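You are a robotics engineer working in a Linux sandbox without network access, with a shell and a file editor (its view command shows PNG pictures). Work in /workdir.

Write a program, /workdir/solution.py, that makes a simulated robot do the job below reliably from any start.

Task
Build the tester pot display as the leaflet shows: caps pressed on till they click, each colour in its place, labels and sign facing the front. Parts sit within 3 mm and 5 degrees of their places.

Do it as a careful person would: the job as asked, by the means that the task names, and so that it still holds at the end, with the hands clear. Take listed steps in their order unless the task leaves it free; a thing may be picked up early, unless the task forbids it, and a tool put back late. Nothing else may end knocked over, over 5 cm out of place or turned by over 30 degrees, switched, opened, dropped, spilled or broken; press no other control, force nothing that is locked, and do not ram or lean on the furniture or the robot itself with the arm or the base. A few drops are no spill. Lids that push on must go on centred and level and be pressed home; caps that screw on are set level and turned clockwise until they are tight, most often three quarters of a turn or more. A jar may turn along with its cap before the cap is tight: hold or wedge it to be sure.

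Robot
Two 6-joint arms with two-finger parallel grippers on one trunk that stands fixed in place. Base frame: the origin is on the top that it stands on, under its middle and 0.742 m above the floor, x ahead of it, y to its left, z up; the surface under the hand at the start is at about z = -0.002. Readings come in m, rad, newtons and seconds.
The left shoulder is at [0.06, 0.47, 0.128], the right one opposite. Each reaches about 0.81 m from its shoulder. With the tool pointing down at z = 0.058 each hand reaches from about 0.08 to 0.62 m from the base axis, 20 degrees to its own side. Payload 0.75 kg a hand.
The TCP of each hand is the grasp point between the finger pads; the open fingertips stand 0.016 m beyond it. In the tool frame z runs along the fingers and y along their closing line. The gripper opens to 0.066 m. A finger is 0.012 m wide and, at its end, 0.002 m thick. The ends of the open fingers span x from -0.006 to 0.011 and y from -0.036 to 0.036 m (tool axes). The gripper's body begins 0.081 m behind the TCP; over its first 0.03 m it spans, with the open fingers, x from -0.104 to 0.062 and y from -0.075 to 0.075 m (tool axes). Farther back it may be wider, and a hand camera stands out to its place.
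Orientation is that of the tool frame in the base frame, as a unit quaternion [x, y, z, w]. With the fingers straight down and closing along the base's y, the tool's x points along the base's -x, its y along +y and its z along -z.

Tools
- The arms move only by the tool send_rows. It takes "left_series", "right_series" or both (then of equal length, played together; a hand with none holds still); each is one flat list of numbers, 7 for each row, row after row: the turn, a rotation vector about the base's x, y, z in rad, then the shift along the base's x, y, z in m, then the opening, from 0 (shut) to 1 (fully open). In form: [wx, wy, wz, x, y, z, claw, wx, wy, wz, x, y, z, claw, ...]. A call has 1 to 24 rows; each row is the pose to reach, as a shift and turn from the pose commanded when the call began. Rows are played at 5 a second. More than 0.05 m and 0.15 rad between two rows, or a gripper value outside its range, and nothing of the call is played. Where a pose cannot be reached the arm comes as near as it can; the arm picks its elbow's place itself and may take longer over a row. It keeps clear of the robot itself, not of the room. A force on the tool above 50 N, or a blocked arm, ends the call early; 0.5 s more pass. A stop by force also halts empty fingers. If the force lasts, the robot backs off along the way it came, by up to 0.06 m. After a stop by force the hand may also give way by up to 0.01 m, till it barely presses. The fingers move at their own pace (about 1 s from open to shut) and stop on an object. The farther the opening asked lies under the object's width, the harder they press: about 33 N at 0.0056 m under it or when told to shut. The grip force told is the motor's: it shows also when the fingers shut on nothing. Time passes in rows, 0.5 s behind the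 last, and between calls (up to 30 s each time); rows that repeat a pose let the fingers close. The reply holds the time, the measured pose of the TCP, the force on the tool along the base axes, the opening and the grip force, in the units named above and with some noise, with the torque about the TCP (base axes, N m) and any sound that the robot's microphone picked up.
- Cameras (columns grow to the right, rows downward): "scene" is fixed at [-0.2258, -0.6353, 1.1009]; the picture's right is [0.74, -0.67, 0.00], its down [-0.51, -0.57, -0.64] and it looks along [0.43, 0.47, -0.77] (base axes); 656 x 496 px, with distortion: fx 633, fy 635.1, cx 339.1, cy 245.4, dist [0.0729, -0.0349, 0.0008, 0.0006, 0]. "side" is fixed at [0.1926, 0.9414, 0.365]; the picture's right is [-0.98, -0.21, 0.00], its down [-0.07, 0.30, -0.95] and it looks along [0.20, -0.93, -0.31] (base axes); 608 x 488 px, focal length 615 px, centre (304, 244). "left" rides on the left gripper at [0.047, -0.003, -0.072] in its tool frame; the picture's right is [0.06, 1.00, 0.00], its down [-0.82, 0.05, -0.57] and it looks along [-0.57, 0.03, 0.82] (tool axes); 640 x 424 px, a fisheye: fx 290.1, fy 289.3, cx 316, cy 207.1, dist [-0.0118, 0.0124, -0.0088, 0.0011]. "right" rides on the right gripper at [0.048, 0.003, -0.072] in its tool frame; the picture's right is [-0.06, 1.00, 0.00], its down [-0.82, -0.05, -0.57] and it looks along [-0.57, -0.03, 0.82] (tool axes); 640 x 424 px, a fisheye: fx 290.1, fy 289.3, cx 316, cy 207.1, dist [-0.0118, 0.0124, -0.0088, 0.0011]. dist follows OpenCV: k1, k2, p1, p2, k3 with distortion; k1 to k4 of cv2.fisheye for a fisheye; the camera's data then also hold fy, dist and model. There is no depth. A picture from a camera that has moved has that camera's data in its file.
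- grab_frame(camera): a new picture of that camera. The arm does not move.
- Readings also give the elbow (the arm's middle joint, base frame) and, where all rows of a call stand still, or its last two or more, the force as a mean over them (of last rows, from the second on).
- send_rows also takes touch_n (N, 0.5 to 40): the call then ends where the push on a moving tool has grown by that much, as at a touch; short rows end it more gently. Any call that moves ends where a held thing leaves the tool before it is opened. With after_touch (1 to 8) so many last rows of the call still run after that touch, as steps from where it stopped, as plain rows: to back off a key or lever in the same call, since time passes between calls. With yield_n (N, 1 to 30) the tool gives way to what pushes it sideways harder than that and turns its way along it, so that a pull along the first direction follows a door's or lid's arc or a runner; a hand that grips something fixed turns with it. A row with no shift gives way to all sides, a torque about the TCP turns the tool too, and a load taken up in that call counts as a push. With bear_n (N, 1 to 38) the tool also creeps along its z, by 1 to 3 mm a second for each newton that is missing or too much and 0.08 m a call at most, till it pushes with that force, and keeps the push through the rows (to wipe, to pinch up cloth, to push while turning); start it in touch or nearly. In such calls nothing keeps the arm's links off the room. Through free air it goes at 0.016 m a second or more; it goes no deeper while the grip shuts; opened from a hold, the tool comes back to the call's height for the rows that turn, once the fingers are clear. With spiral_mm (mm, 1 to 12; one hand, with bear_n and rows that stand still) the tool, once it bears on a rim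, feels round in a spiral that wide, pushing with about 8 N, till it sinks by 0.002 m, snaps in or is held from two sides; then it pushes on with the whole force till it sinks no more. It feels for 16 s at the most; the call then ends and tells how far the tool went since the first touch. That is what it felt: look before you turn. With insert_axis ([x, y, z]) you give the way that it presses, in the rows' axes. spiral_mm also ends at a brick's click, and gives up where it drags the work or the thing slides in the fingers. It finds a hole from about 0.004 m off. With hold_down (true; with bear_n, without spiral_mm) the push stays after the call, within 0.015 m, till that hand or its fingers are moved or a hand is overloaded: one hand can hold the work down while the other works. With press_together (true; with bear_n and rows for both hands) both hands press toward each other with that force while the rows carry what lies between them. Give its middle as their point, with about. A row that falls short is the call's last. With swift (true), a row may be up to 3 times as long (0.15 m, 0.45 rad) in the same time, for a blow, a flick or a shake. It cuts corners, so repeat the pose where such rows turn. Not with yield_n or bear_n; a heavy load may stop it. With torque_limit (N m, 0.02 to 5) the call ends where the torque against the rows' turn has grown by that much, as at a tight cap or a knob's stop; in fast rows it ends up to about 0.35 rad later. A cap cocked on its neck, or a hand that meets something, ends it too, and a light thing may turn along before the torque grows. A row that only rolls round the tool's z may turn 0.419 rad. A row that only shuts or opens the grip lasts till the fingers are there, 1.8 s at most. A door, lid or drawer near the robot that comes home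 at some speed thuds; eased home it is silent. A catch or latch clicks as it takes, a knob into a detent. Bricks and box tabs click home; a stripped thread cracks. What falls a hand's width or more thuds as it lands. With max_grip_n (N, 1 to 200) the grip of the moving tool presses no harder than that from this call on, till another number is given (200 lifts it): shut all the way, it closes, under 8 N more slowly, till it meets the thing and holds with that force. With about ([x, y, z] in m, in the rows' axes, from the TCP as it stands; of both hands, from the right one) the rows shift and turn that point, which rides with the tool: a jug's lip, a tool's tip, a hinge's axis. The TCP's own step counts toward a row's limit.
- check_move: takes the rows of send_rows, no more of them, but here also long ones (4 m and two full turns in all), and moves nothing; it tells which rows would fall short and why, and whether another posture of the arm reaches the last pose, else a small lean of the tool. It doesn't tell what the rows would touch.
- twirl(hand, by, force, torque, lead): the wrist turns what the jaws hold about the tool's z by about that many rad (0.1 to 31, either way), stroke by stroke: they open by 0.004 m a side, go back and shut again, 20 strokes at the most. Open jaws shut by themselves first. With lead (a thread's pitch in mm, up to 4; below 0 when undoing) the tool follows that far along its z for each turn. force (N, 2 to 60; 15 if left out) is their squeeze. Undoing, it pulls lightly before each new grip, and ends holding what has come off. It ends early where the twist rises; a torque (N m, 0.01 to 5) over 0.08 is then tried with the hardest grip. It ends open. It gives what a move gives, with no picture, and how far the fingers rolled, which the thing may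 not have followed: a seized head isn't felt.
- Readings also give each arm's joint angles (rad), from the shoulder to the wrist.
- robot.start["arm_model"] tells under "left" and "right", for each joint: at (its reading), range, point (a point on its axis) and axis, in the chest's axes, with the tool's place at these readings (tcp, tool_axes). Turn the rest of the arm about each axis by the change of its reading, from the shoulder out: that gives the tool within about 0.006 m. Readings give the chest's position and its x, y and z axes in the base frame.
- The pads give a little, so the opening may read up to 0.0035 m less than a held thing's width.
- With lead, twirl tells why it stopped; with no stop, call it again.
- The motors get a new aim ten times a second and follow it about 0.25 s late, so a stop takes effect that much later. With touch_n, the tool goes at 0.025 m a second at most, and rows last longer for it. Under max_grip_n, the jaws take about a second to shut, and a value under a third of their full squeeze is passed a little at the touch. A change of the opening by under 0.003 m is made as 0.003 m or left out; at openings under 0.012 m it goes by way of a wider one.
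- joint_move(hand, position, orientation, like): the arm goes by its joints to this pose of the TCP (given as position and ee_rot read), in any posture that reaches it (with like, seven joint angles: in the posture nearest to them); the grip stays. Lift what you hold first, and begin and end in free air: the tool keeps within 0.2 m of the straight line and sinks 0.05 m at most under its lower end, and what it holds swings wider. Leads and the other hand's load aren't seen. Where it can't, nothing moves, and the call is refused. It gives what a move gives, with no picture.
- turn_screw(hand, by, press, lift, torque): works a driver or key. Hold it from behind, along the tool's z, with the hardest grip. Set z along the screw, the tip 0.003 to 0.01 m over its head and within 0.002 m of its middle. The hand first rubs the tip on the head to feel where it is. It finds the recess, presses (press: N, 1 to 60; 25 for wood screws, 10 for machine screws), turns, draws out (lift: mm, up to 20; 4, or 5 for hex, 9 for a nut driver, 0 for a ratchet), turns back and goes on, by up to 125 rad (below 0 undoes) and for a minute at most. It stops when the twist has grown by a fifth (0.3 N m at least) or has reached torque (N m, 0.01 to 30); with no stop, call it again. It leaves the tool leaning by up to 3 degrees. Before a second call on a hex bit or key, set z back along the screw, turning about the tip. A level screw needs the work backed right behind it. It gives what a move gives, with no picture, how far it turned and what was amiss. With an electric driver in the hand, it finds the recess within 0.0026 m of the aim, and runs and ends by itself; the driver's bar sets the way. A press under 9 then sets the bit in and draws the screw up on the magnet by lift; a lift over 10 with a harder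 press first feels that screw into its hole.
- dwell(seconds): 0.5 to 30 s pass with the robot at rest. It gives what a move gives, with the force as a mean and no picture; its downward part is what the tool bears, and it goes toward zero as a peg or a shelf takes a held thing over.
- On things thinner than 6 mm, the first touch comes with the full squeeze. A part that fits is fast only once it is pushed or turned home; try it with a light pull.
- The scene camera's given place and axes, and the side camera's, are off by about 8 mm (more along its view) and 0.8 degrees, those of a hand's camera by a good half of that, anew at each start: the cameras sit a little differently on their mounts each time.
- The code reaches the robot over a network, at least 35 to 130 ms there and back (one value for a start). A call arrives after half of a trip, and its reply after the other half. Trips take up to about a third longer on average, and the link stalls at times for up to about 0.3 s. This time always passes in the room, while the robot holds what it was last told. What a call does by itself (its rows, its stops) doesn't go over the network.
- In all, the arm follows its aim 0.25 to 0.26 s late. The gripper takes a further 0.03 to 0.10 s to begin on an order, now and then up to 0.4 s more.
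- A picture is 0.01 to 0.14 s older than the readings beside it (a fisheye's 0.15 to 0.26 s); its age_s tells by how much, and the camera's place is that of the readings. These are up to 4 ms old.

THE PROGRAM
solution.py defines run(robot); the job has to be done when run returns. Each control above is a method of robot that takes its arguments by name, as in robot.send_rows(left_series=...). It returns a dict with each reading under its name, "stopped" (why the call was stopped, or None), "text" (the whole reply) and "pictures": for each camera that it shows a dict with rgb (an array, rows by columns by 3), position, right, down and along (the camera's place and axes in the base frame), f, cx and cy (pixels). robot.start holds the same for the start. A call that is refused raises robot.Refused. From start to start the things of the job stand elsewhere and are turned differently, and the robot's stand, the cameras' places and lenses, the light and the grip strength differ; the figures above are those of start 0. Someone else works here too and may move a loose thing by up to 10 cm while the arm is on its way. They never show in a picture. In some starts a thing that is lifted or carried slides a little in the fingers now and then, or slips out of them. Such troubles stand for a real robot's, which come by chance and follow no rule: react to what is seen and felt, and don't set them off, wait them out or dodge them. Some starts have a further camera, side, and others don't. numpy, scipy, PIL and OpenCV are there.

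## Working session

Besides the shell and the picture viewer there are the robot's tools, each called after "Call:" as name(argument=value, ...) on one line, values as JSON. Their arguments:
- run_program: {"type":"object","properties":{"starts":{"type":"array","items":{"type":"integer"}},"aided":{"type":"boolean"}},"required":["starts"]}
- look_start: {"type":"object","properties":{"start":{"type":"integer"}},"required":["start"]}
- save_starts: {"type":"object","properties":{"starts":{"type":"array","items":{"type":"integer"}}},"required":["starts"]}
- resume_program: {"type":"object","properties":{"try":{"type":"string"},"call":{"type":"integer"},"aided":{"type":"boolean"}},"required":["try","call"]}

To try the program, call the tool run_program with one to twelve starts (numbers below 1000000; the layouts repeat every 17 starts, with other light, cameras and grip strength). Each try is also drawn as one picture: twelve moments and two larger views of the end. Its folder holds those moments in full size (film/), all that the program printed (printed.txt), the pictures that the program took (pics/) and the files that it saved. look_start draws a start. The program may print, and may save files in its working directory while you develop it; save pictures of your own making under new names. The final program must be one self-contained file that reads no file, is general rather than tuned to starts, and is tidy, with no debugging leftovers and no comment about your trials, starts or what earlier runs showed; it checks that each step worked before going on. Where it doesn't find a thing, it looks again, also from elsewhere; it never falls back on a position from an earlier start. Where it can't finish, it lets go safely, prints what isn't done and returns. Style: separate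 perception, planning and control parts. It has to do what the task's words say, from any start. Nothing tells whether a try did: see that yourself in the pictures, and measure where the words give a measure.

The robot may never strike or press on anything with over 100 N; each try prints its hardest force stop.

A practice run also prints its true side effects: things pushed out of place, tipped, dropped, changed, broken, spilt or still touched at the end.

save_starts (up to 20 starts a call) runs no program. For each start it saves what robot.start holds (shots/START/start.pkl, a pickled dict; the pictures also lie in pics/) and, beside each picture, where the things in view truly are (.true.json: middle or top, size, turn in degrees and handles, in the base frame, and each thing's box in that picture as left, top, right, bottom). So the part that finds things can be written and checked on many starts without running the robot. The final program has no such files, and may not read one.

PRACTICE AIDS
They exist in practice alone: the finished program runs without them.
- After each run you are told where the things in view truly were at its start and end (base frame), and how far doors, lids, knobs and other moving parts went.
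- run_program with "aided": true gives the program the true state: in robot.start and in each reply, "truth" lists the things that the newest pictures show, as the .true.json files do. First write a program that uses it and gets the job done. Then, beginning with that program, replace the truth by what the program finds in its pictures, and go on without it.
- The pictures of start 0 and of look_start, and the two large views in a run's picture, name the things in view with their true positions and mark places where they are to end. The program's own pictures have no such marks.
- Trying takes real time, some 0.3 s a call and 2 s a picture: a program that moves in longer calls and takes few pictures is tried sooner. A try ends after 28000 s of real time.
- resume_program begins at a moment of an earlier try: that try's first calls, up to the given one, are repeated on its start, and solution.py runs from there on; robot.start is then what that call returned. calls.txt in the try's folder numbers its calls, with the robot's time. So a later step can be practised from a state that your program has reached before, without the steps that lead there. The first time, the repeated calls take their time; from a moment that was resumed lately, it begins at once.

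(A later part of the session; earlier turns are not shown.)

```bash
cd /workdir && cat src/30_view.py src/40_search.py
```

```text
# ======================================================================================
# Perception: pictures and edge fits
# ======================================================================================

class Lens:
    """The fisheye of a hand camera."""

    FIELD = 62 * DEG

    def __init__(self, picture):
        self.focal = np.array([picture["f"], picture.get("fy", picture["f"])])
        self.centre = np.array([picture["cx"], picture["cy"]])
        self.distortion = np.array(picture["dist"], float)[:4]
        self.height, self.width = picture["rgb"].shape[:2]
        self.rays = self.ray(np.dstack(np.meshgrid(np.arange(self.width), np.arange(self.height))))
        self.rays = self.rays.astype(np.float32)

    def _stretch(self, angle):
        square, (a, b, c, d) = np.minimum(angle * angle, 2.5), self.distortion.tolist()
        return 1 + square * (a + square * (b + square * (c + square * d)))

    def project(self, points):
        across = np.sqrt(points[..., 0] ** 2 + points[..., 1] ** 2) + 1e-9
        angle = np.arctan2(across, points[..., 2])
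        scale = angle * self._stretch(angle) / across
        return points[..., :2] * scale[..., None] * self.focal.astype(points.dtype) + self.centre.astype(points.dtype)

    def ray(self, pixels):
        flat = (pixels - self.centre) / self.focal
        angle = radius = np.linalg.norm(flat, axis=-1, keepdims=True) + 1e-9
        for _ in range(5):
            angle = radius / self._stretch(angle)
        return np.concatenate([flat / radius * np.sin(angle), np.cos(angle)], -1)

    def covered(self, corners, margin):
        """Pixels behind the convex hull of some points of the camera's frame."""
        corners = unit(corners)
        front = unit(corners.mean(0))
        right = unit(np.cross([0, 1, 0], front))
        flat = corners @ np.c_[right, np.cross(front, right)] / np.maximum(corners @ front, 0.02)[:, None]
        hull = corners[cv2.convexHull(flat.astype(np.float32), returnPoints=False)[:, 0]]
        walls = unit(np.cross(hull, np.roll(hull, 1, 0)))
        walls *= np.sign(walls @ front)[:, None]
        inside = (self.rays[::2, ::2] @ walls.T.astype(np.float32)).min(-1) > -margin
        return cv2.resize(inside.astype(np.uint8), (self.width, self.height)) > 0


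def sample(image, pixels, outside=0):
    """Values of an image at an array of pixel places."""
    flat = np.asarray(pixels, np.float32).reshape(-1, 2)
    count = len(flat)
    rows = np.resize(flat, (count // 1024 + 1, 1024, 2)) if count else np.zeros((1, 1024, 2), np.float32)
    values = cv2.remap(image, rows, None, cv2.INTER_LINEAR, borderValue=outside)
    return values.reshape((-1,) + image.shape[2:])[:count].reshape(np.shape(pixels)[:-1] + image.shape[2:])


@dataclass(eq=False)
class View:
    """One picture of a hand camera, with the arm's state at that moment."""
    side: str
    lens: Lens
    rgb: np.ndarray
    read_joints: np.ndarray
    gap: float
    pose: np.ndarray = None
    tool: np.ndarray = None
    clear: np.ndarray = None
    white: np.ndarray = None
    screens: Solids = field(default_factory=Solids)
    edge_fields: dict = field(default_factory=dict)

    @property
    def eye(self):
        return self.pose[:3, 3]

    def project(self, points):
        pose = self.pose.astype(points.dtype)
        return self.lens.project((points - pose[:3, 3]) @ pose[:3, :3])

    def colours(self, points):
        """The colours seen at some points, as shares of white."""
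        return sample(self.rgb, self.project(points)) / self.white

    def shows(self, points, others=None):
        """Which points are in the picture, with nothing in front of them."""
        seen = sample(self.clear, self.project(points)) > 254
        screens = self.screens if others is None else self.screens + others
        seen[seen] = ~screens.hide(self.eye, points[seen])
        return seen


class EdgeEvidence:
    """Where a picture has edges close to those of a shape at a given pose."""

    CHOICES = 3

    def __init__(self, shape, pose, view, others, reach):
        points, pieces, darker = shape.outline(carry(invert(pose), view.eye))
        seen = view.shows(carry(pose, points), others)
        points, pieces, darker = points[seen], pieces[seen], darker[seen]
        moved = view.project(carry(pose, points + 1e-4 * np.r_[np.zeros((1, 3)), np.eye(3)][:, None]))
        self.pixels, slopes = moved[0], (moved[1:] - moved[0]) / 1e-4
        along = np.einsum("nk,kni->ni", pieces, slopes)
        self.normals = unit(along)[:, ::-1] * [1, -1]
        pull = np.einsum("kni,ni->nk", slopes, self.normals)
        self.jacobian = np.c_[pull, np.cross(points, pull)]
        self.weights = np.minimum(np.linalg.norm(along, axis=1) / 4, 1)
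        self.offsets, self.strengths = self._search(view, np.sign((pull * darker).sum(1)), reach)

    def _search(self, view, darker, reach):
        steps = np.arange(-reach - 2, reach + 2.1, 0.5)
        lines = self.pixels[:, None] + steps[:, None] * self.normals[:, None]
        beside = 1.2 * (self.normals[:, ::-1] * [1, -1])[:, None]
        profile = sum(sample(view.rgb, lines + k * beside).astype(np.float32) for k in (-1, 0, 1)) / 3
        profile = (profile[:, :-2] + profile[:, 1:-1] + profile[:, 2:]) / 3
        change = profile[:, 4:] - profile[:, :-4]
        grey = change.mean(-1)
        size = np.sqrt(grey ** 2 + 1.5 * ((change - grey[..., None]) ** 2).sum(-1))
        size = np.where(darker[:, None] * grey > 0, 0.15 * size, size)
        usable = sample(view.clear, lines[:, 4:-4]) > 254
        before, peak, after = size[:, :-2], size[:, 1:-1], size[:, 2:]
        floor = 2.5 + 0.035 * profile[:, 3:-3].mean(-1)
        strength = np.where((peak >= before) & (peak > after) & usable, peak ** 2 / (peak ** 2 + floor ** 2), 0)
        strength *= np.sqrt(peak / (peak.max(1, keepdims=True, initial=0) + 1e-6))
        place = steps[4:-4] + 0.25 * (before - after) / np.minimum(before - 2 * peak + after, -1e-6)
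        best = np.argsort(-strength, 1)[:, :self.CHOICES]
        strength = np.take_along_axis(strength, best, 1)
        return np.where(strength > 0, np.take_along_axis(place, best, 1), 0), strength

    def match(self, twist, spread):
        """For each sample, how far the likeliest edge lies from it and how much that counts."""
        misses = self.offsets - (self.jacobian @ twist)[:, None]
        trust = self.strengths / (1 + (misses / spread) ** 2) ** 2
        rows, best = np.arange(len(misses)), trust.argmax(1)
        return misses[rows, best], trust[rows, best] * self.weights

    def equations(self, twist, spread, wobble):
        """Normal equations of the pose, loosened by how much the camera's own pose may wobble."""
        misses, trust = self.match(twist, spread)
        weighted = self.jacobian.T * trust / max(0.5 * spread, 0.7) ** 2
        matrix = weighted @ self.jacobian
        loosen = np.linalg.inv(np.eye(6) + matrix * wobble ** 2)
        return loosen @ matrix, loosen @ (weighted @ misses)


@dataclass
class Fit:
    pose: np.ndarray
    information: np.ndarray
    support: float
    amount: float

    def spread(self, point=(0, 0, 0)):
        """Uncertainty of a point of the thing, along the thing's axes."""
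        lever = np.c_[np.eye(3), np.cross(np.eye(3), point).T]
        return np.sqrt(np.diag(lever @ np.linalg.inv(self.information + np.eye(6)) @ lever.T))


def freedom(x, y, z, about_x, about_y, about_z):
    """How far a pose may be off, in millimetres and degrees."""
    return np.array([x * MM, y * MM, z * MM, about_x * DEG, about_y * DEG, about_z * DEG])


def fit_pose(shape, pose, views, leeway, others=None, reaches=(8, 4, 2), expected=None, frame=None,
             wobble=freedom(0.25, 0.25, 0.25, 0.1, 0.1, 0.1)):
    """Move a shape onto the edges in some pictures.

    `leeway` tells how far it may be from the expected pose, along the axes of `frame`
    (by default its own). The fit's support is the share of its visible edges that were found.
    """
    expected = pose if expected is None else expected
    frame = expected if frame is None else frame
    for reach in reaches:
        evidence = [EdgeEvidence(shape, pose, view, others, reach) for view in views]
        evidence = [each for each in evidence if len(each.weights) > 3]
        local = invert(frame) @ pose
        adjoint = np.kron(np.eye(2), local[:3, :3])
        adjoint[:3, 3:] = np.cross(local[:3, 3], local[:3, :3].T).T
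        prior = adjoint / leeway[:, None]
        strayed = to_twist(invert(frame) @ pose @ invert(expected) @ frame) / leeway
        twist, information = np.zeros(6), np.zeros((6, 6))
        for spread in np.geomspace(reach, max(0.4 * reach, 1.2), 5):
            terms = [each.equations(twist, spread, wobble) for each in evidence]
            information = sum((matrix for matrix, _ in terms), np.zeros((6, 6)))
            pull = sum(vector for _, vector in terms) - prior.T @ (strayed + prior @ twist)
            twist = twist + np.linalg.solve(information + prior.T @ prior, pull)
        pose = pose @ from_twist(twist)
    amount = sum(each.weights.sum() for each in evidence)
    found = sum(each.match(twist, 2.0)[1].sum() for each in evidence)
    return Fit(pose, (information + information.T) / 2, found / (amount + 3), amount)


def edge_field(view, blur):
    """Edge directions as doubled angles, weighted by how clear each edge is, and blurred."""
    if blur not in view.edge_fields:
        red, green, blue = cv2.split(cv2.GaussianBlur(view.rgb.astype(np.float32), (0, 0), 0.9))
        grey = (red + green + blue) / 3
        xx = yy = xy = 0
        for channel in (grey, 1.2 * (red - grey), 1.2 * (green - grey), 1.2 * (blue - grey)):
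            dx, dy = (cv2.Sobel(channel, cv2.CV_32F, a, b, scale=0.25) for a, b in ((1, 0), (0, 1)))
            xx, yy, xy = xx + dx * dx, yy + dy * dy, xy + dx * dy
        energy = xx + yy
        ridge = energy / (cv2.dilate(energy, np.ones((5, 5))) + 1e-6)
        scale = ridge * (view.clear > 0) / (energy + (2.5 + 0.035 * grey) ** 2)
        blurred = cv2.GaussianBlur(cv2.merge([(xx - yy) * scale, 2 * xy * scale]), (0, 0), blur)
        view.edge_fields[blur] = np.uint8(np.clip(blurred * max(1.3, 0.8 * blur) * 100 + 128.5, 0, 255))
    return view.edge_fields[blur]


def edge_agreement(view, blur, start, end):
    """How well the picture's edges run along short pieces between pixels, and how much each piece counts."""
    dx, dy = np.moveaxis(end - start, -1, 0)
    square = dx * dx + dy * dy + 1e-9
    value = (sample(edge_field(view, blur), start) - np.float32(128)) / 100
    weight = np.minimum(np.sqrt(square), 1.5) * (sample(view.clear, start) > 254)
    return weight * (value[..., 0] * (dy * dy - dx * dx) - 2 * value[..., 1] * dx * dy) / square, weight


def edge_scores(shape, poses, views, blur, round_thing=False, samples=40):
    """How well the edges of a shape agree with the pictures, for many poses at once."""
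    found, possible = np.zeros(len(poses)), np.zeros(len(poses))
    middle = shape.edges[:, 0].mean(0)
    centres, sight = carry(poses, middle[None])[:, 0], 0.5 + np.ptp(shape.edges[:, 0])
    for view in views:
        pixels = view.project(centres)
        index = np.flatnonzero((np.abs(pixels - view.lens.centre) < view.lens.centre + 30).all(1)
                               & (np.linalg.norm(centres - view.eye, axis=1) < sight))
        if not len(index):
            continue
        placed = poses[index]
        eyes = np.einsum("nij,ni->nj", placed[:, :3, :3], view.eye - centres[index])
        if round_thing:
            placed = placed @ turn(2, np.arctan2(eyes[:, 1], eyes[:, 0]))
            eyes = np.c_[np.hypot(eyes[:, 0], eyes[:, 1]), 0 * index, eyes[:, 2]]
        groups = np.round(unit(eyes) * 3.5) @ [1, 16, 256]
        placed = (invert(view.pose) @ placed).astype(np.float32)
        for group in np.unique(groups):
            members = np.flatnonzero(groups == group)
            points, pieces, _ = shape.outline(middle + np.median(eyes[members], 0))
            pick = np.unique(np.linspace(0, len(points) - 1, samples).astype(int))[:len(points)]
            ends = np.r_[points[pick], points[pick] + 0.3 * pieces[pick]].astype(np.float32)
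            for chunk in np.array_split(members, len(members) // 3000 + 1):
                pixels = view.lens.project(carry(placed[chunk], ends))
                agreement, weight = edge_agreement(view, blur, *np.split(pixels, 2, axis=1))
                found[index[chunk]] += agreement.sum(1)
                possible[index[chunk]] += weight.sum(1)
    return found / (possible + 0.4 * samples)


def grid(*spans):
    """All combinations of values from -limit to limit, for (limit, step) pairs."""
    axes = [np.arange(-round(limit / step), round(limit / step) + 1) * step for limit, step in spans]
    return [axis.ravel() for axis in np.meshgrid(*axes, indexing="ij")]


# ======================================================================================
# Perception: finding things
# ======================================================================================

def likeness(colours, wanted):
    """From 0 to 1: how much each colour is like each wanted one, in hue more than in lightness."""
    colours, wanted = colours + np.float32(0.1), np.array(wanted, np.float32) + np.float32(0.1)
    norms, wanted_norms = np.sqrt(np.einsum("nk,nk->n", colours, colours))[:, None], np.linalg.norm(wanted, axis=1)
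    tolerance = 0.055 + 0.25 * np.arccos(np.minimum(wanted.sum(1) / wanted_norms / 3 ** 0.5, 1))
    hue = 1 - colours @ wanted.T / (norms * wanted_norms)
    return np.exp(-hue / tolerance ** 2 - (np.log(norms / wanted_norms) / 0.55) ** 2)


def colour_agreement(points, views, wanted):
    """For each point and wanted colour, how well the pictures agree that it has this colour."""
    points = points.astype(np.float32)
    total, count = np.zeros((len(points), len(wanted))), np.full((len(points), 1), 0.3)
    for view in views:
        offsets = points - view.eye.astype(np.float32)
        near = np.flatnonzero(np.einsum("nk,nk->n", offsets, offsets) < 0.55 ** 2)
        near = near[sample(view.clear, view.project(points[near])) > 254]
        total[near] += likeness(view.colours(points[near]), wanted)
        count[near] += 1
    return total / count


class Area:
    """A rectangle of the table in which to search."""

    def __init__(self, x, y, half_x, half_y=None):
        self.centre, self.half = np.array([x, y]), np.array([half_x, half_y or half_x])

    def spots(self, step, margin=0.0):
        """A grid over the area, and its shape."""
        counts = np.round((self.half + margin) / step).astype(int)
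        return self.centre + np.stack(grid(*((count * step, step) for count in counts)), 1), 2 * counts + 1


WORKSPACE = Area(0.39, 0.0, 0.39, 0.68)


def colour_search(kind, rest, views, area, others):
    """The poses, for one way of resting, at which the colours fit a kind best, and how well they fit."""
    step = np.clip(kind.reach / 5, 2.5 * MM, 4 * MM) if kind.reach < 0.15 else 7 * MM
    count = 2000 if kind.stands_out else 30000
    probes = carry(rest, kind.probes)
    middle = np.r_[probes[:, :2].mean(0), 0]
    probes -= middle
    spots, size = area.spots(step, margin=np.linalg.norm(probes[:, :2], axis=1).max())
    maps = {}
    for level in np.unique(np.round(probes[:, 2], 3)):
        points = np.c_[spots, np.full(len(spots), level)]
        agreement = colour_agreement(points, views, kind.colours).max(1).astype(np.float32).reshape(size)
        agreement -= 0.6 * kind.stands_out * cv2.blur(agreement, (int(2 * kind.reach / step) + 8,) * 2)
        likely = np.flatnonzero(agreement > 0.08)
        agreement.flat[likely[others.distance(points[likely]) < 2 * MM]] = 0
        maps[level] = agreement
    period = kind.period if abs(rest[2, 2]) > 0.999 or kind is LEAFLET else 2 * np.pi
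    yaws = np.linspace(0, period, max(1, int(period * kind.reach / step / 1.5)), endpoint=False)
    inside = (np.abs(spots - area.centre) <= area.half + step / 2).all(1)
    found = []
    for yaw in yaws:
        score = sum(cv2.warpAffine(maps[np.round(z, 3)], np.array([[1, 0, -y / step], [0, 1, -x / step]]), size[::-1])
                    for x, y, z in carry(turn(2, yaw), probes)).ravel() * inside / len(probes)
        best = np.flatnonzero(score > 0.08)
        found.append(np.c_[spots[best], np.full(len(best), yaw), score[best]][np.argsort(-score[best])[:count]])
    found = np.concatenate(found)
    x, y, yaw, scores = found[np.argsort(-found[:, 3])[:count]].T
    return shift(x, y) @ turn(2, yaw) @ shift(*-middle) @ rest, scores


def views_of(kind, pose, views, most=8):
    """The nearest of the views that show a fair part of a thing."""
    points = carry(pose, kind.skin[::len(kind.skin) // 12 + 1])
    good = [view for view in views if (sample(view.clear, view.project(points)) > 254).mean() > 0.25]
    return sorted(good, key=lambda view: np.linalg.norm(view.eye - points.mean(0)))[:most]


def overlaps(kind, pose, others):
    return (others.distance(carry(pose, (kind.skin + 0.1 * kind.middle) / 1.1)) < -MM).mean() > 0.2


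def level_frame(kind, pose):
    return shift(*carry(pose, kind.middle))


def search(kind, rests, views, area, others):
    """Poses at which a kind may be, and how well colours and edges speak for each."""
    poses, scores = [], []
    for rest in rests:
        placed, hues = colour_search(kind, rest, views, area, others)
        round_thing = kind.period == 0 and abs(rest[2, 2]) > 0.999
        poses.append(placed)
        scores.append(edge_scores(kind.shape, placed, views, 2.5, round_thing, samples=30) * np.sqrt(hues))
    return np.concatenate(poses), np.concatenate(scores)


def credit(kind, fit, views, others):
    """From 0 to 1: how surely a fit shows a thing of this kind."""
    hue = colour_agreement(carry(fit.pose, kind.probes), views, kind.colours).max(1).mean()
    if kind is SIGN:
        swatches = np.c_[SWATCHES, np.tile([-2 * MM, 26 * MM], (len(SWATCHES), 1))]
        hue = np.diag(colour_agreement(carry(fit.pose, swatches), views, list(PAINTS.values()))).mean()
    found = possible = 0
    for view in views:
        points, pieces, _ = kind.shape.outline(carry(invert(fit.pose), view.eye))
        seen = view.shows(carry(fit.pose, points), others)
        agreement, weight = edge_agreement(view, 1.2, *(view.project(carry(fit.pose, ends[seen]))
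                                                        for ends in (points, points + 0.3 * pieces)))
        found, possible = found + agreement.sum(), possible + weight.sum()
    DBG.append((fit.support, found / (possible + 8), hue))
    return np.sqrt(fit.support * max(found, 0) / (possible + 8)) * min(1, 0.4 + 1.2 * hue)


def best_fits(kind, poses, scores, views, others, leeway, tries):
    """Fits of a kind at the likeliest of some poses, each with a score from 0 to 1, the best first."""
    middles, found = carry(poses, kind.middle[None])[:, 0], []
    while len(found) < tries and scores.max(initial=0) > 0.04:
        best = scores.argmax()
        alike = np.abs(wrap(heading(poses) - heading(poses[best]), kind.period or 2 * np.pi)) < 0.5
        scores[(np.linalg.norm(middles - middles[best], axis=1) < 18 * MM) & (alike | (kind.period == 0))] = 0
        if overlaps(kind, poses[best], others):
            continue
        close = views_of(kind, poses[best], views)
        fit = fit_pose(kind.shape, poses[best], close, leeway, others, frame=level_frame(kind, poses[best]))
        found.append((credit(kind, fit, close, others), fit))
    return sorted(found, key=lambda each: -each[0])
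```

```bash
cd /workdir && cat src/42_calibration.py src/45_scene.py src/48_leaflet.py
```

```text
# ======================================================================================
# Perception: calibration of the arms and their cameras
# ======================================================================================

def pose_of(picture):
    axes = np.array([picture["right"], picture["down"], picture["along"]], float).T
    left, _, right = np.linalg.svd(axes)
    return make_pose(left @ right, picture["position"])


def tool_reading(reading, side):
    return make_pose(Rotation.from_quat(reading[side + "_ee_rot"]).as_matrix(), reading[side + "_position"])


class Eye:
    """A hand camera, with the errors of its arm: joint readings (6), camera mount (6), stand (5)."""

    STEADY = freedom(0.25, 0.1, 0.5, 0.1, 0.1, 0.2)
    LIKELY_ERRORS = np.r_[np.array([1, 1, 1, 2.5, 2.5, 2.5]) * DEG, freedom(4, 4, 7, 0.5, 0.5, 0.5),
                          freedom(4, 4, 2, 0.5, 0.5, 0)[:5]]

    def __init__(self, start, side):
        self.side, self.stated_linkage = side, Linkage(side)
        picture = start["pictures"][side]
        self.lens = Lens(picture)
        self.stated_mount = invert(tool_reading(start, side)) @ pose_of(picture)
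        self.errors = np.zeros(17)
        self.disc = np.uint8(self.lens.rays[..., 2] > np.cos(Lens.FIELD)) * 255
        self.masks = {}
        self.white = np.full(3, 220, np.float32)

    @property
    def offsets(self):
        return self.errors[:6]

    @property
    def mount(self):
        return self.stated_mount @ from_twist(self.errors[6:12])

    @property
    def linkage(self):
        return Linkage(self.side, self.errors[12:])

    def clear_of_fingers(self, gap):
        key = (round(gap / MM), *np.round(self.errors[6:9] / MM))
        if key not in self.masks:
            self.masks = dict(list(self.masks.items())[-12:])
            self.masks[key] = self.disc.copy()
            for hull in finger_hulls(gap):
                self.masks[key][self.lens.covered(carry(invert(self.mount), hull), 0.014)] = 0
        return self.masks[key]

    def view(self, picture, gap, screens):
        joints = self.stated_linkage.solve(pose_of(picture) @ invert(self.stated_mount))
        screens = screens + arm_solids(self.linkage, joints, with_hand=False)
        return self.place(View(self.side, self.lens, np.asarray(picture["rgb"]), joints, gap, screens=screens))

    def place(self, view):
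        """Give a view the camera pose that follows from the errors known so far."""
        view.tool = self.linkage.tool(view.read_joints + self.offsets)
        view.pose = view.tool @ self.mount
        view.clear, view.white = self.clear_of_fingers(view.gap), self.white
        return view

    def balance(self, views):
        """Take the lightest of the nearly colourless pixels for white."""
        pixels = np.concatenate([view.rgb[::4, ::4][view.clear[::4, ::4] > 0] for view in views])
        pixels = pixels[(pixels.max(1) < 250) & (pixels.min(1) > 0.75 * pixels.max(1))]
        self.white = np.median(pixels[pixels.min(1) >= np.percentile(pixels.min(1), 85)], 0).astype(np.float32)

    def sight_fingers(self, views, search=False):
        """Fit the fingers' edges in pictures of one opening; gives their pose in the camera's frame."""
        mount, shape, pose = self.mount, finger_shape(views[0].gap), np.eye(4)
        close_ups = [View(self.side, self.lens, view.rgb, None, view.gap, mount, clear=self.disc) for view in views]
        if search:
            trials = shift(*grid((12 * MM, 2 * MM), (12 * MM, 2 * MM), (22 * MM, 2 * MM)))
            pose = trials[edge_scores(shape, trials, close_ups, blur=5, samples=60).argmax()]
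        fit = fit_pose(shape, pose, close_ups, freedom(6, 6, 10, 0.6, 0.6, 0.6), reaches=(14, 8, 4, 2),
                       expected=np.eye(4), frame=mount, wobble=self.STEADY * np.sqrt(len(views)))
        if search:
            self.errors[6:12] = to_twist(invert(self.stated_mount) @ invert(fit.pose) @ mount)
        fit.pose = invert(mount) @ fit.pose
        return fit


def whitening(information):
    values, vectors = np.linalg.eigh(information)
    return np.sqrt(np.maximum(values, 0))[:, None] * vectors.T


def calibrate(eyes, finger_fits, base_fits, base):
    """Find the errors of both arms, and the base's pose, that explain what the cameras saw.

    finger_fits holds (side, fit) and base_fits (view, fit), each fit in its camera's frame.
    """
    sightings = finger_fits + [(view.side, fit) for view, fit in base_fits]
    weights = np.array([whitening(fit.information) for _, fit in sightings])
    seen = invert(np.array([fit.pose for _, fit in sightings]))
    sides = np.array([side for side, _ in sightings])
    joints = np.array([view.read_joints for view, _ in base_fits])
    count = len(finger_fits)

    def residuals(values):
        expected = np.zeros_like(seen)
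        for eye, errors in zip(eyes.values(), values[4:].reshape(2, -1)):
            eye.errors = errors.copy()
            in_tool = invert(eye.linkage.tool(joints + eye.offsets)) @ base @ shift(*values[:3]) @ turn(2, values[3])
            mine = sides == eye.side
            expected[mine] = invert(eye.mount) @ np.r_[np.tile(np.eye(4), (count, 1, 1)), in_tool][mine]
        miss = seen @ expected
        miss = np.einsum("nij,nj->ni", weights, np.c_[miss[:, :3, 3], Rotation.from_matrix(miss[:, :3, :3]).as_rotvec()])
        miss /= (1 + (miss ** 2).sum(1, keepdims=True) / 16) ** 0.3
        return np.r_[miss.ravel(), values[4:] / np.tile(Eye.LIKELY_ERRORS, 2)]

    guess = np.concatenate([np.zeros(4)] + [eye.errors for eye in eyes.values()])
    values = least_squares(residuals, guess, x_scale=0.01, max_nfev=15).x
    residuals(values)
    return base @ shift(*values[:3]) @ turn(2, values[3])


def glimpse_base(views):
    """The base's rough pose, from pictures whose cameras are not calibrated yet; None if it is not seen."""
    spots, size = WORKSPACE.spots(5 * MM)
    agreement = colour_agreement(np.c_[spots, np.full(len(spots), 20 * MM)], views, BASE.colours).reshape(size)
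    agreement = cv2.blur(agreement, (5, 5))
    patches = cv2.connectedComponents(np.uint8(agreement > 0.55 * agreement.max()))[1].ravel()
    patch = spots[patches == np.bincount(patches[patches > 0], minlength=1).argmax()]
    if not 0.5 < len(patch) * (5 * MM) ** 2 / (BASE_SIZE[0] * BASE_SIZE[1]) < 2:
        return None
    _, (length, width), angle = cv2.minAreaRect(np.float32(patch / MM))
    return shift(*patch.mean(0), -4 * MM) @ turn(2, (angle + 90 * (length < width)) * DEG)


def sight_base(base, view, wide):
    """Fit the base in one picture. A wide search tries it both ways round."""
    if wide:
        x, y, yaw = grid((48 * MM, 4 * MM), (48 * MM, 4 * MM), (12 * DEG, 2 * DEG))
        trials = base @ shift(x, y) @ turn(2, yaw)
        hues = colour_agreement(carry(trials, BASE.probes).reshape(-1, 3), [view], BASE.colours).reshape(len(x), -1)
        base = trials[(edge_scores(BASE.shape, trials, [view], 4, samples=80) * hues.mean(1)).argmax()]
        fits = [fit_pose(BASE.shape, base @ turn(2, half), [view], freedom(20, 20, 10, 3, 3, 3), reaches=(10, 6, 3, 2))
                for half in (0, np.pi)]
        return max(fits, key=lambda fit: fit.support)
    return fit_pose(BASE.shape, base, [view], freedom(10, 10, 6, 2, 2, 2), reaches=(6, 3, 2))


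def calibrate_on_base(eyes, views, base):
    """Calibrate both arms on their own fingers and on the base; gives the base's pose."""
    finger_fits = []
    for side, eye in eyes.items():
        for opened in (True, False):
            group = [view for view in views if view.side == side and (view.gap > 50 * MM) == opened]
            finger_fits.append((side, eye.sight_fingers(group[::len(group) // 6 + 1])))
    for stage in range(4):
        fits = []
        for view in views:
            eyes[view.side].place(view)
            outline = carry(base, BASE.shape.outline(carry(invert(base), view.eye))[0])
            if view.shows(outline).sum() >= 120 and np.linalg.norm(view.eye - base[:3, 3]) < 0.42:
                fits.append((view, sight_base(base, view, wide=stage < 2)))
        fits = [(view, fit) for view, fit in fits if fit.support > 0.55]
        if sum(fit.support * np.cos(heading(fit.pose) - heading(base)) for _, fit in fits) < 0:
            base = base @ turn(2, np.pi)
        fits = [(view, replace(fit, pose=invert(view.pose) @ fit.pose)) for view, fit in fits
                if np.cos(heading(fit.pose) - heading(base)) > 0]
        if min(sum(view.side == side for view, _ in fits) for side in eyes) < 1 + stage:
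            raise Setback("the base is not seen well enough to calibrate on it")
        base = calibrate(eyes, finger_fits, fits, base)
    for view in views:
        eyes[view.side].place(view)
    return base


# ======================================================================================
# Perception: what is where
# ======================================================================================

@dataclass(eq=False)
class Thing:
    kind: Kind
    pose: np.ndarray
    name: str
    faced: bool = False
    held: bool = False
    seat: np.ndarray = None

    @property
    def shape(self):
        return LABELLED_POT if self.faced else self.kind.shape

    @property
    def solids(self):
        return self.kind.shape.solids.at(self.pose)

    @property
    def middle(self):
        return carry(self.pose, self.kind.middle)

    @property
    def upright(self):
        return lean(self.pose) < 6 * DEG


def read_label(pot, views, others):
    """The turn about its axis that takes a pot's front to the middle of its label, if that shows clearly."""
    angles = np.arange(120) * 3 * DEG
    out = np.c_[np.sin(angles), -np.cos(angles), 0 * angles]
    label, weight = np.zeros(len(angles)), np.zeros(len(angles))
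    tint = unit(np.add(CREAM, 0.1)) - unit(np.add(PAINTS[pot.name], 0.1))
    for view in views:
        lid = carry(pot.pose, 21.8 * MM * out + 44 * MM * UP)
        facing = (unit(view.eye - lid) * (out @ pot.pose[:3, :3].T)).sum(1)
        trust = np.clip(facing - 0.25, 0, 0.4) * view.shows(lid, others) / np.linalg.norm(view.eye - pot.middle)
        paint = unit(view.colours(lid) + 0.1)
        for height in (13 * MM, 19 * MM, 27 * MM, 32 * MM):
            ring = carry(pot.pose, POT_RADIUS * out + height * UP)
            share = (unit(view.colours(ring) + 0.1) - paint) @ tint / (tint @ tint)
            seen = trust * view.shows(ring, others)
            label, weight = label + seen * np.clip(4 * share - 1.8, -1, 1), weight + seen
    window = np.where(np.abs(wrap(angles[:, None] - angles)) < LABEL_ANGLE, 1, -1)
    scores = window @ (label / (weight + 0.5))
    best = scores.argmax()
    rival = scores[np.abs(wrap(angles - angles[best])) > 14 * DEG].max()
    DBG.append((pot.name, scores[best], scores[best] - rival))
    return angles[best] if scores[best] - rival > 3 else None


class Scene:
    """The things on the table, as far as the pictures have shown them."""

    STOCK = {POT: 9, SHELVES["long shelf"]: 1, SHELVES["short shelf"]: 1, ARCH: 1, SIGN: 1, CAP: 2,
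             POSTS["long post"]: 2, POSTS["short post"]: 2}
    RAISED = {ARCH: 8 * MM, SIGN: 5 * MM, POSTS["long post"]: 5 * MM}
    STANDS = {ARCH: box([-0.105, -0.025, -8 * MM], [0.105, 0.025, 0]),
              SIGN: box([-0.087, -0.02, -5 * MM], [0.087, 0.02, 0]) + box([-0.087, -0.01, 0], [0.087, 0.01, 13 * MM])}
    STANDING, LYING = freedom(10, 10, 1.5, 0.5, 0.5, 10), freedom(10, 10, 8, 12, 12, 10)
    CELL = 20 * MM

    def __init__(self):
        self.table = 0.0
        self.base = None
        self.things = []
        self.fixtures = robot_solids(self.table)
        self.clutter = Solids()
        self.bare_spots = np.zeros((0, 2))

    def of(self, kind):
        return [thing for thing in self.things if thing.kind is kind]

    def solids(self, *without):
        return sum((thing.solids for thing in self.things if not thing.held and thing not in without), self.fixtures)

    def missing(self):
        return [kind for kind, count in self.STOCK.items() if len(self.of(kind)) < count]

    # ---- the first look round

    def set_base(self, pose):
        self.table, self.base = pose[2, 3], Thing(BASE, pose, "base", seat=np.eye(4))
        self.things.append(self.base)

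    def take_stock(self, views, any_way=False):
        """Find what is still missing: as it is laid out or, failing that, lying any way."""
        if not self.of(LEAFLET):
            self.fence_in(self.find(LEAFLET, 1, views))
        self.find(CUP, 3, views)
        for kind in self.missing():
            if kind is POSTS["long post"] and not self.of(RACK):
                self.find_rack(views)
            for thing in self.find(kind, self.STOCK[kind], views, any_way):
                if kind in self.STANDS and thing.pose[2, 3] > self.table + 2.5 * MM and thing.upright:
                    self.fixtures += self.STANDS[kind].at(thing.pose)
        self.name_pots(views)

    def fence_in(self, leaflets):
        """The wall behind the leaflet, and the leaflets of the next work places, which stand in line with it."""
        for leaflet in leaflets:
            ground = shift(*leaflet.pose[:3, 3]) @ turn(2, heading(leaflet.pose))
            self.fixtures += box([-1.5, 0.185, -0.02], [1.5, 0.5, 1]).at(ground)
            for side in (-1, 1):
                self.fixtures += LEAFLET.shape.solids.at(leaflet.pose @ shift(0.74 * side))

    def rests(self, kind, any_way):
        if not any_way:
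            return [shift(z=self.table + self.RAISED.get(kind, 0)) @ kind.rests[0]]
        return [shift(z=self.table + level) @ rest for rest in kind.rests for level in (0, 12 * MM)]

    def find(self, kind, count, views, any_way=False):
        """Add things of a kind until the scene has that many of them."""
        found, wanted = [], count - len(self.of(kind))
        if wanted > 0:
            poses, scores = search(kind, self.rests(kind, any_way), views, WORKSPACE, self.solids())
            leeway = self.LYING if any_way else self.STANDING
            for score, fit in best_fits(kind, poses, scores, views, self.solids(), leeway, wanted + 4):
                if score > kind.sure and len(found) < wanted and not overlaps(kind, fit.pose, self.solids()):
                    found.append(Thing(kind, fit.pose, kind.name))
                    self.things.append(found[-1])
        return found

    def find_rack(self, views):
        """The rack lies round the foot of a long post; the posts then stand in its holes."""
        post, others = POSTS["long post"], self.solids()
        poses, scores = search(post, self.rests(post, False), views, WORKSPACE, others)
        feet = [fit.pose[:2, 3] for _, fit in best_fits(post, poses, scores, views, others, self.STANDING, 5)]
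        ways = np.concatenate([turn(2, np.arange(120) * 3 * DEG) @ shift(x) for x in RACK_HOLES[2:]])
        poses = np.array([shift(*foot, self.table) @ ways for foot in feet]).reshape(-1, 4, 4)
        fits = best_fits(RACK, poses, edge_scores(RACK.shape, poses, views, 2.5), views, others, self.STANDING, 3)
        if fits and fits[0][0] > RACK.sure:
            self.things.append(Thing(RACK, fits[0][1].pose, RACK.name))
            poses = fits[0][1].pose @ shift(RACK_HOLES, 0, self.RAISED[post])
            fits = best_fits(post, poses, np.ones(len(poses)), views, self.solids(), self.STANDING, len(poses))
            self.things += [Thing(post, fit.pose, post.name) for score, fit in fits[:2] if score > 0.85 * post.sure]

    def name_pots(self, views):
        pots = self.of(POT)
        lids = np.array([carry(pot.pose, [0, 0, 48 * MM]) for pot in pots]).reshape(-1, 3)
        agreement = colour_agreement(lids, views, list(PAINTS.values()))
        for row, column in zip(*linear_sum_assignment(-np.log(agreement + 1e-3))):
            pots[row].name = list(PAINTS)[column]
            self.face(pots[row], views_of(POT, pots[row].pose, views, most=12))

    def map_table(self, views):
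        """Note where the table is bare, and where things that are no part of the job lie on it."""
        spots, size = WORKSPACE.spots(self.CELL / 2)
        points = np.c_[spots, np.full(len(spots), self.table)]
        wood = np.median(np.concatenate([view.colours(points[view.shows(points)]) for view in views[::3]]), 0)
        agreement = colour_agreement(points, views, [wood]).reshape(size)
        unexplained = self.solids().distance(points + 10 * MM * UP).reshape(size) > 22 * MM
        covered = cv2.morphologyEx(np.uint8((agreement < 0.22) & unexplained), cv2.MORPH_OPEN, np.ones((2, 2)))
        spots, half = spots.reshape(*size, 2), self.CELL / 4
        for row, column in zip(*np.nonzero(np.diff(covered[::2], axis=1, prepend=0) == 1)):
            first, length = spots[2 * row, column], np.argmin(np.r_[covered[2 * row, column:], 0])
            self.clutter += box([*(first - [2 * half, half]), self.table],
                                [*(first + [2 * half, (2 * length - 1) * half]), self.table + 30 * MM])
        self.bare_spots = spots[::2, ::2][cv2.erode(np.float32(agreement), np.ones((5, 5)))[::2, ::2] > 0.45]

    # ---- keeping track

    def face(self, pot, views):
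        """Turn a pot's frame to its label, if the pictures show where that is."""
        others = self.solids(pot)
        angle = read_label(pot, views, others)
        if angle is not None:
            fit = fit_pose(LABELLED_POT, pot.pose @ turn(2, angle), views, freedom(1, 1, 1, 0.5, 0.5, 4), others, (4, 2))
            pot.pose, pot.faced = fit.pose, True
        return angle is not None


# ======================================================================================
# The leaflet's steps
# ======================================================================================

SOCKET_DEPTH, RECESS_DEPTH, SLOT_DEPTH = 20 * MM, 4 * MM, 10 * MM


@dataclass(eq=False)
class Step:
    """A part's seat on the base, the part that carries it, and how far it goes in."""
    name: str
    kind: Kind
    seat: np.ndarray
    support: str
    depth: float


def leaflet_steps():
    def pots(names, y, z, support):
        return [Step(name, POT, shift(x, y, z - RECESS_DEPTH), support, RECESS_DEPTH)
                for name, x in zip(names, row_of(len(names)))]

    def pair(kind, socket, z, support, depth):
        return [Step(kind.name, kind, shift(side * socket[0], socket[1], z), support, depth) for side in (-1, 1)]

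    def single(kind, y, z, support, depth):
        return [Step(kind.name, kind, shift(0, y, z), support, depth)]

    names, foot = list(PAINTS), BASE_SIZE[2] - SOCKET_DEPTH
    low, high = (foot + post - PEG_LENGTH + SHELF_THICKNESS for post in (SHORT_POST, LONG_POST))
    stub = PEG_LENGTH - SHELF_THICKNESS
    return (pots(names[:4], FRONT_ROW, BASE_SIZE[2], "base")
            + pair(POSTS["short post"], SHORT_SOCKET, foot, "base", SOCKET_DEPTH)
            + single(SHELVES["long shelf"], SHORT_SOCKET[1], low - SHELF_THICKNESS, "base", PEG_LENGTH)
            + pair(CAP, SHORT_SOCKET, low, "long shelf", stub)
            + pots(names[4:7], SHORT_SOCKET[1], low, "long shelf")
            + pair(POSTS["long post"], LONG_SOCKET, foot, "base", SOCKET_DEPTH)
            + single(SHELVES["short shelf"], LONG_SOCKET[1], high - SHELF_THICKNESS, "base", PEG_LENGTH)
            + pots(names[7:], LONG_SOCKET[1], high, "short shelf")
            + single(ARCH, LONG_SOCKET[1], high, "short shelf", stub)
            + single(SIGN, LONG_SOCKET[1], high + ARCH_HEIGHT - SLOT_DEPTH, "arch", SLOT_DEPTH))
```

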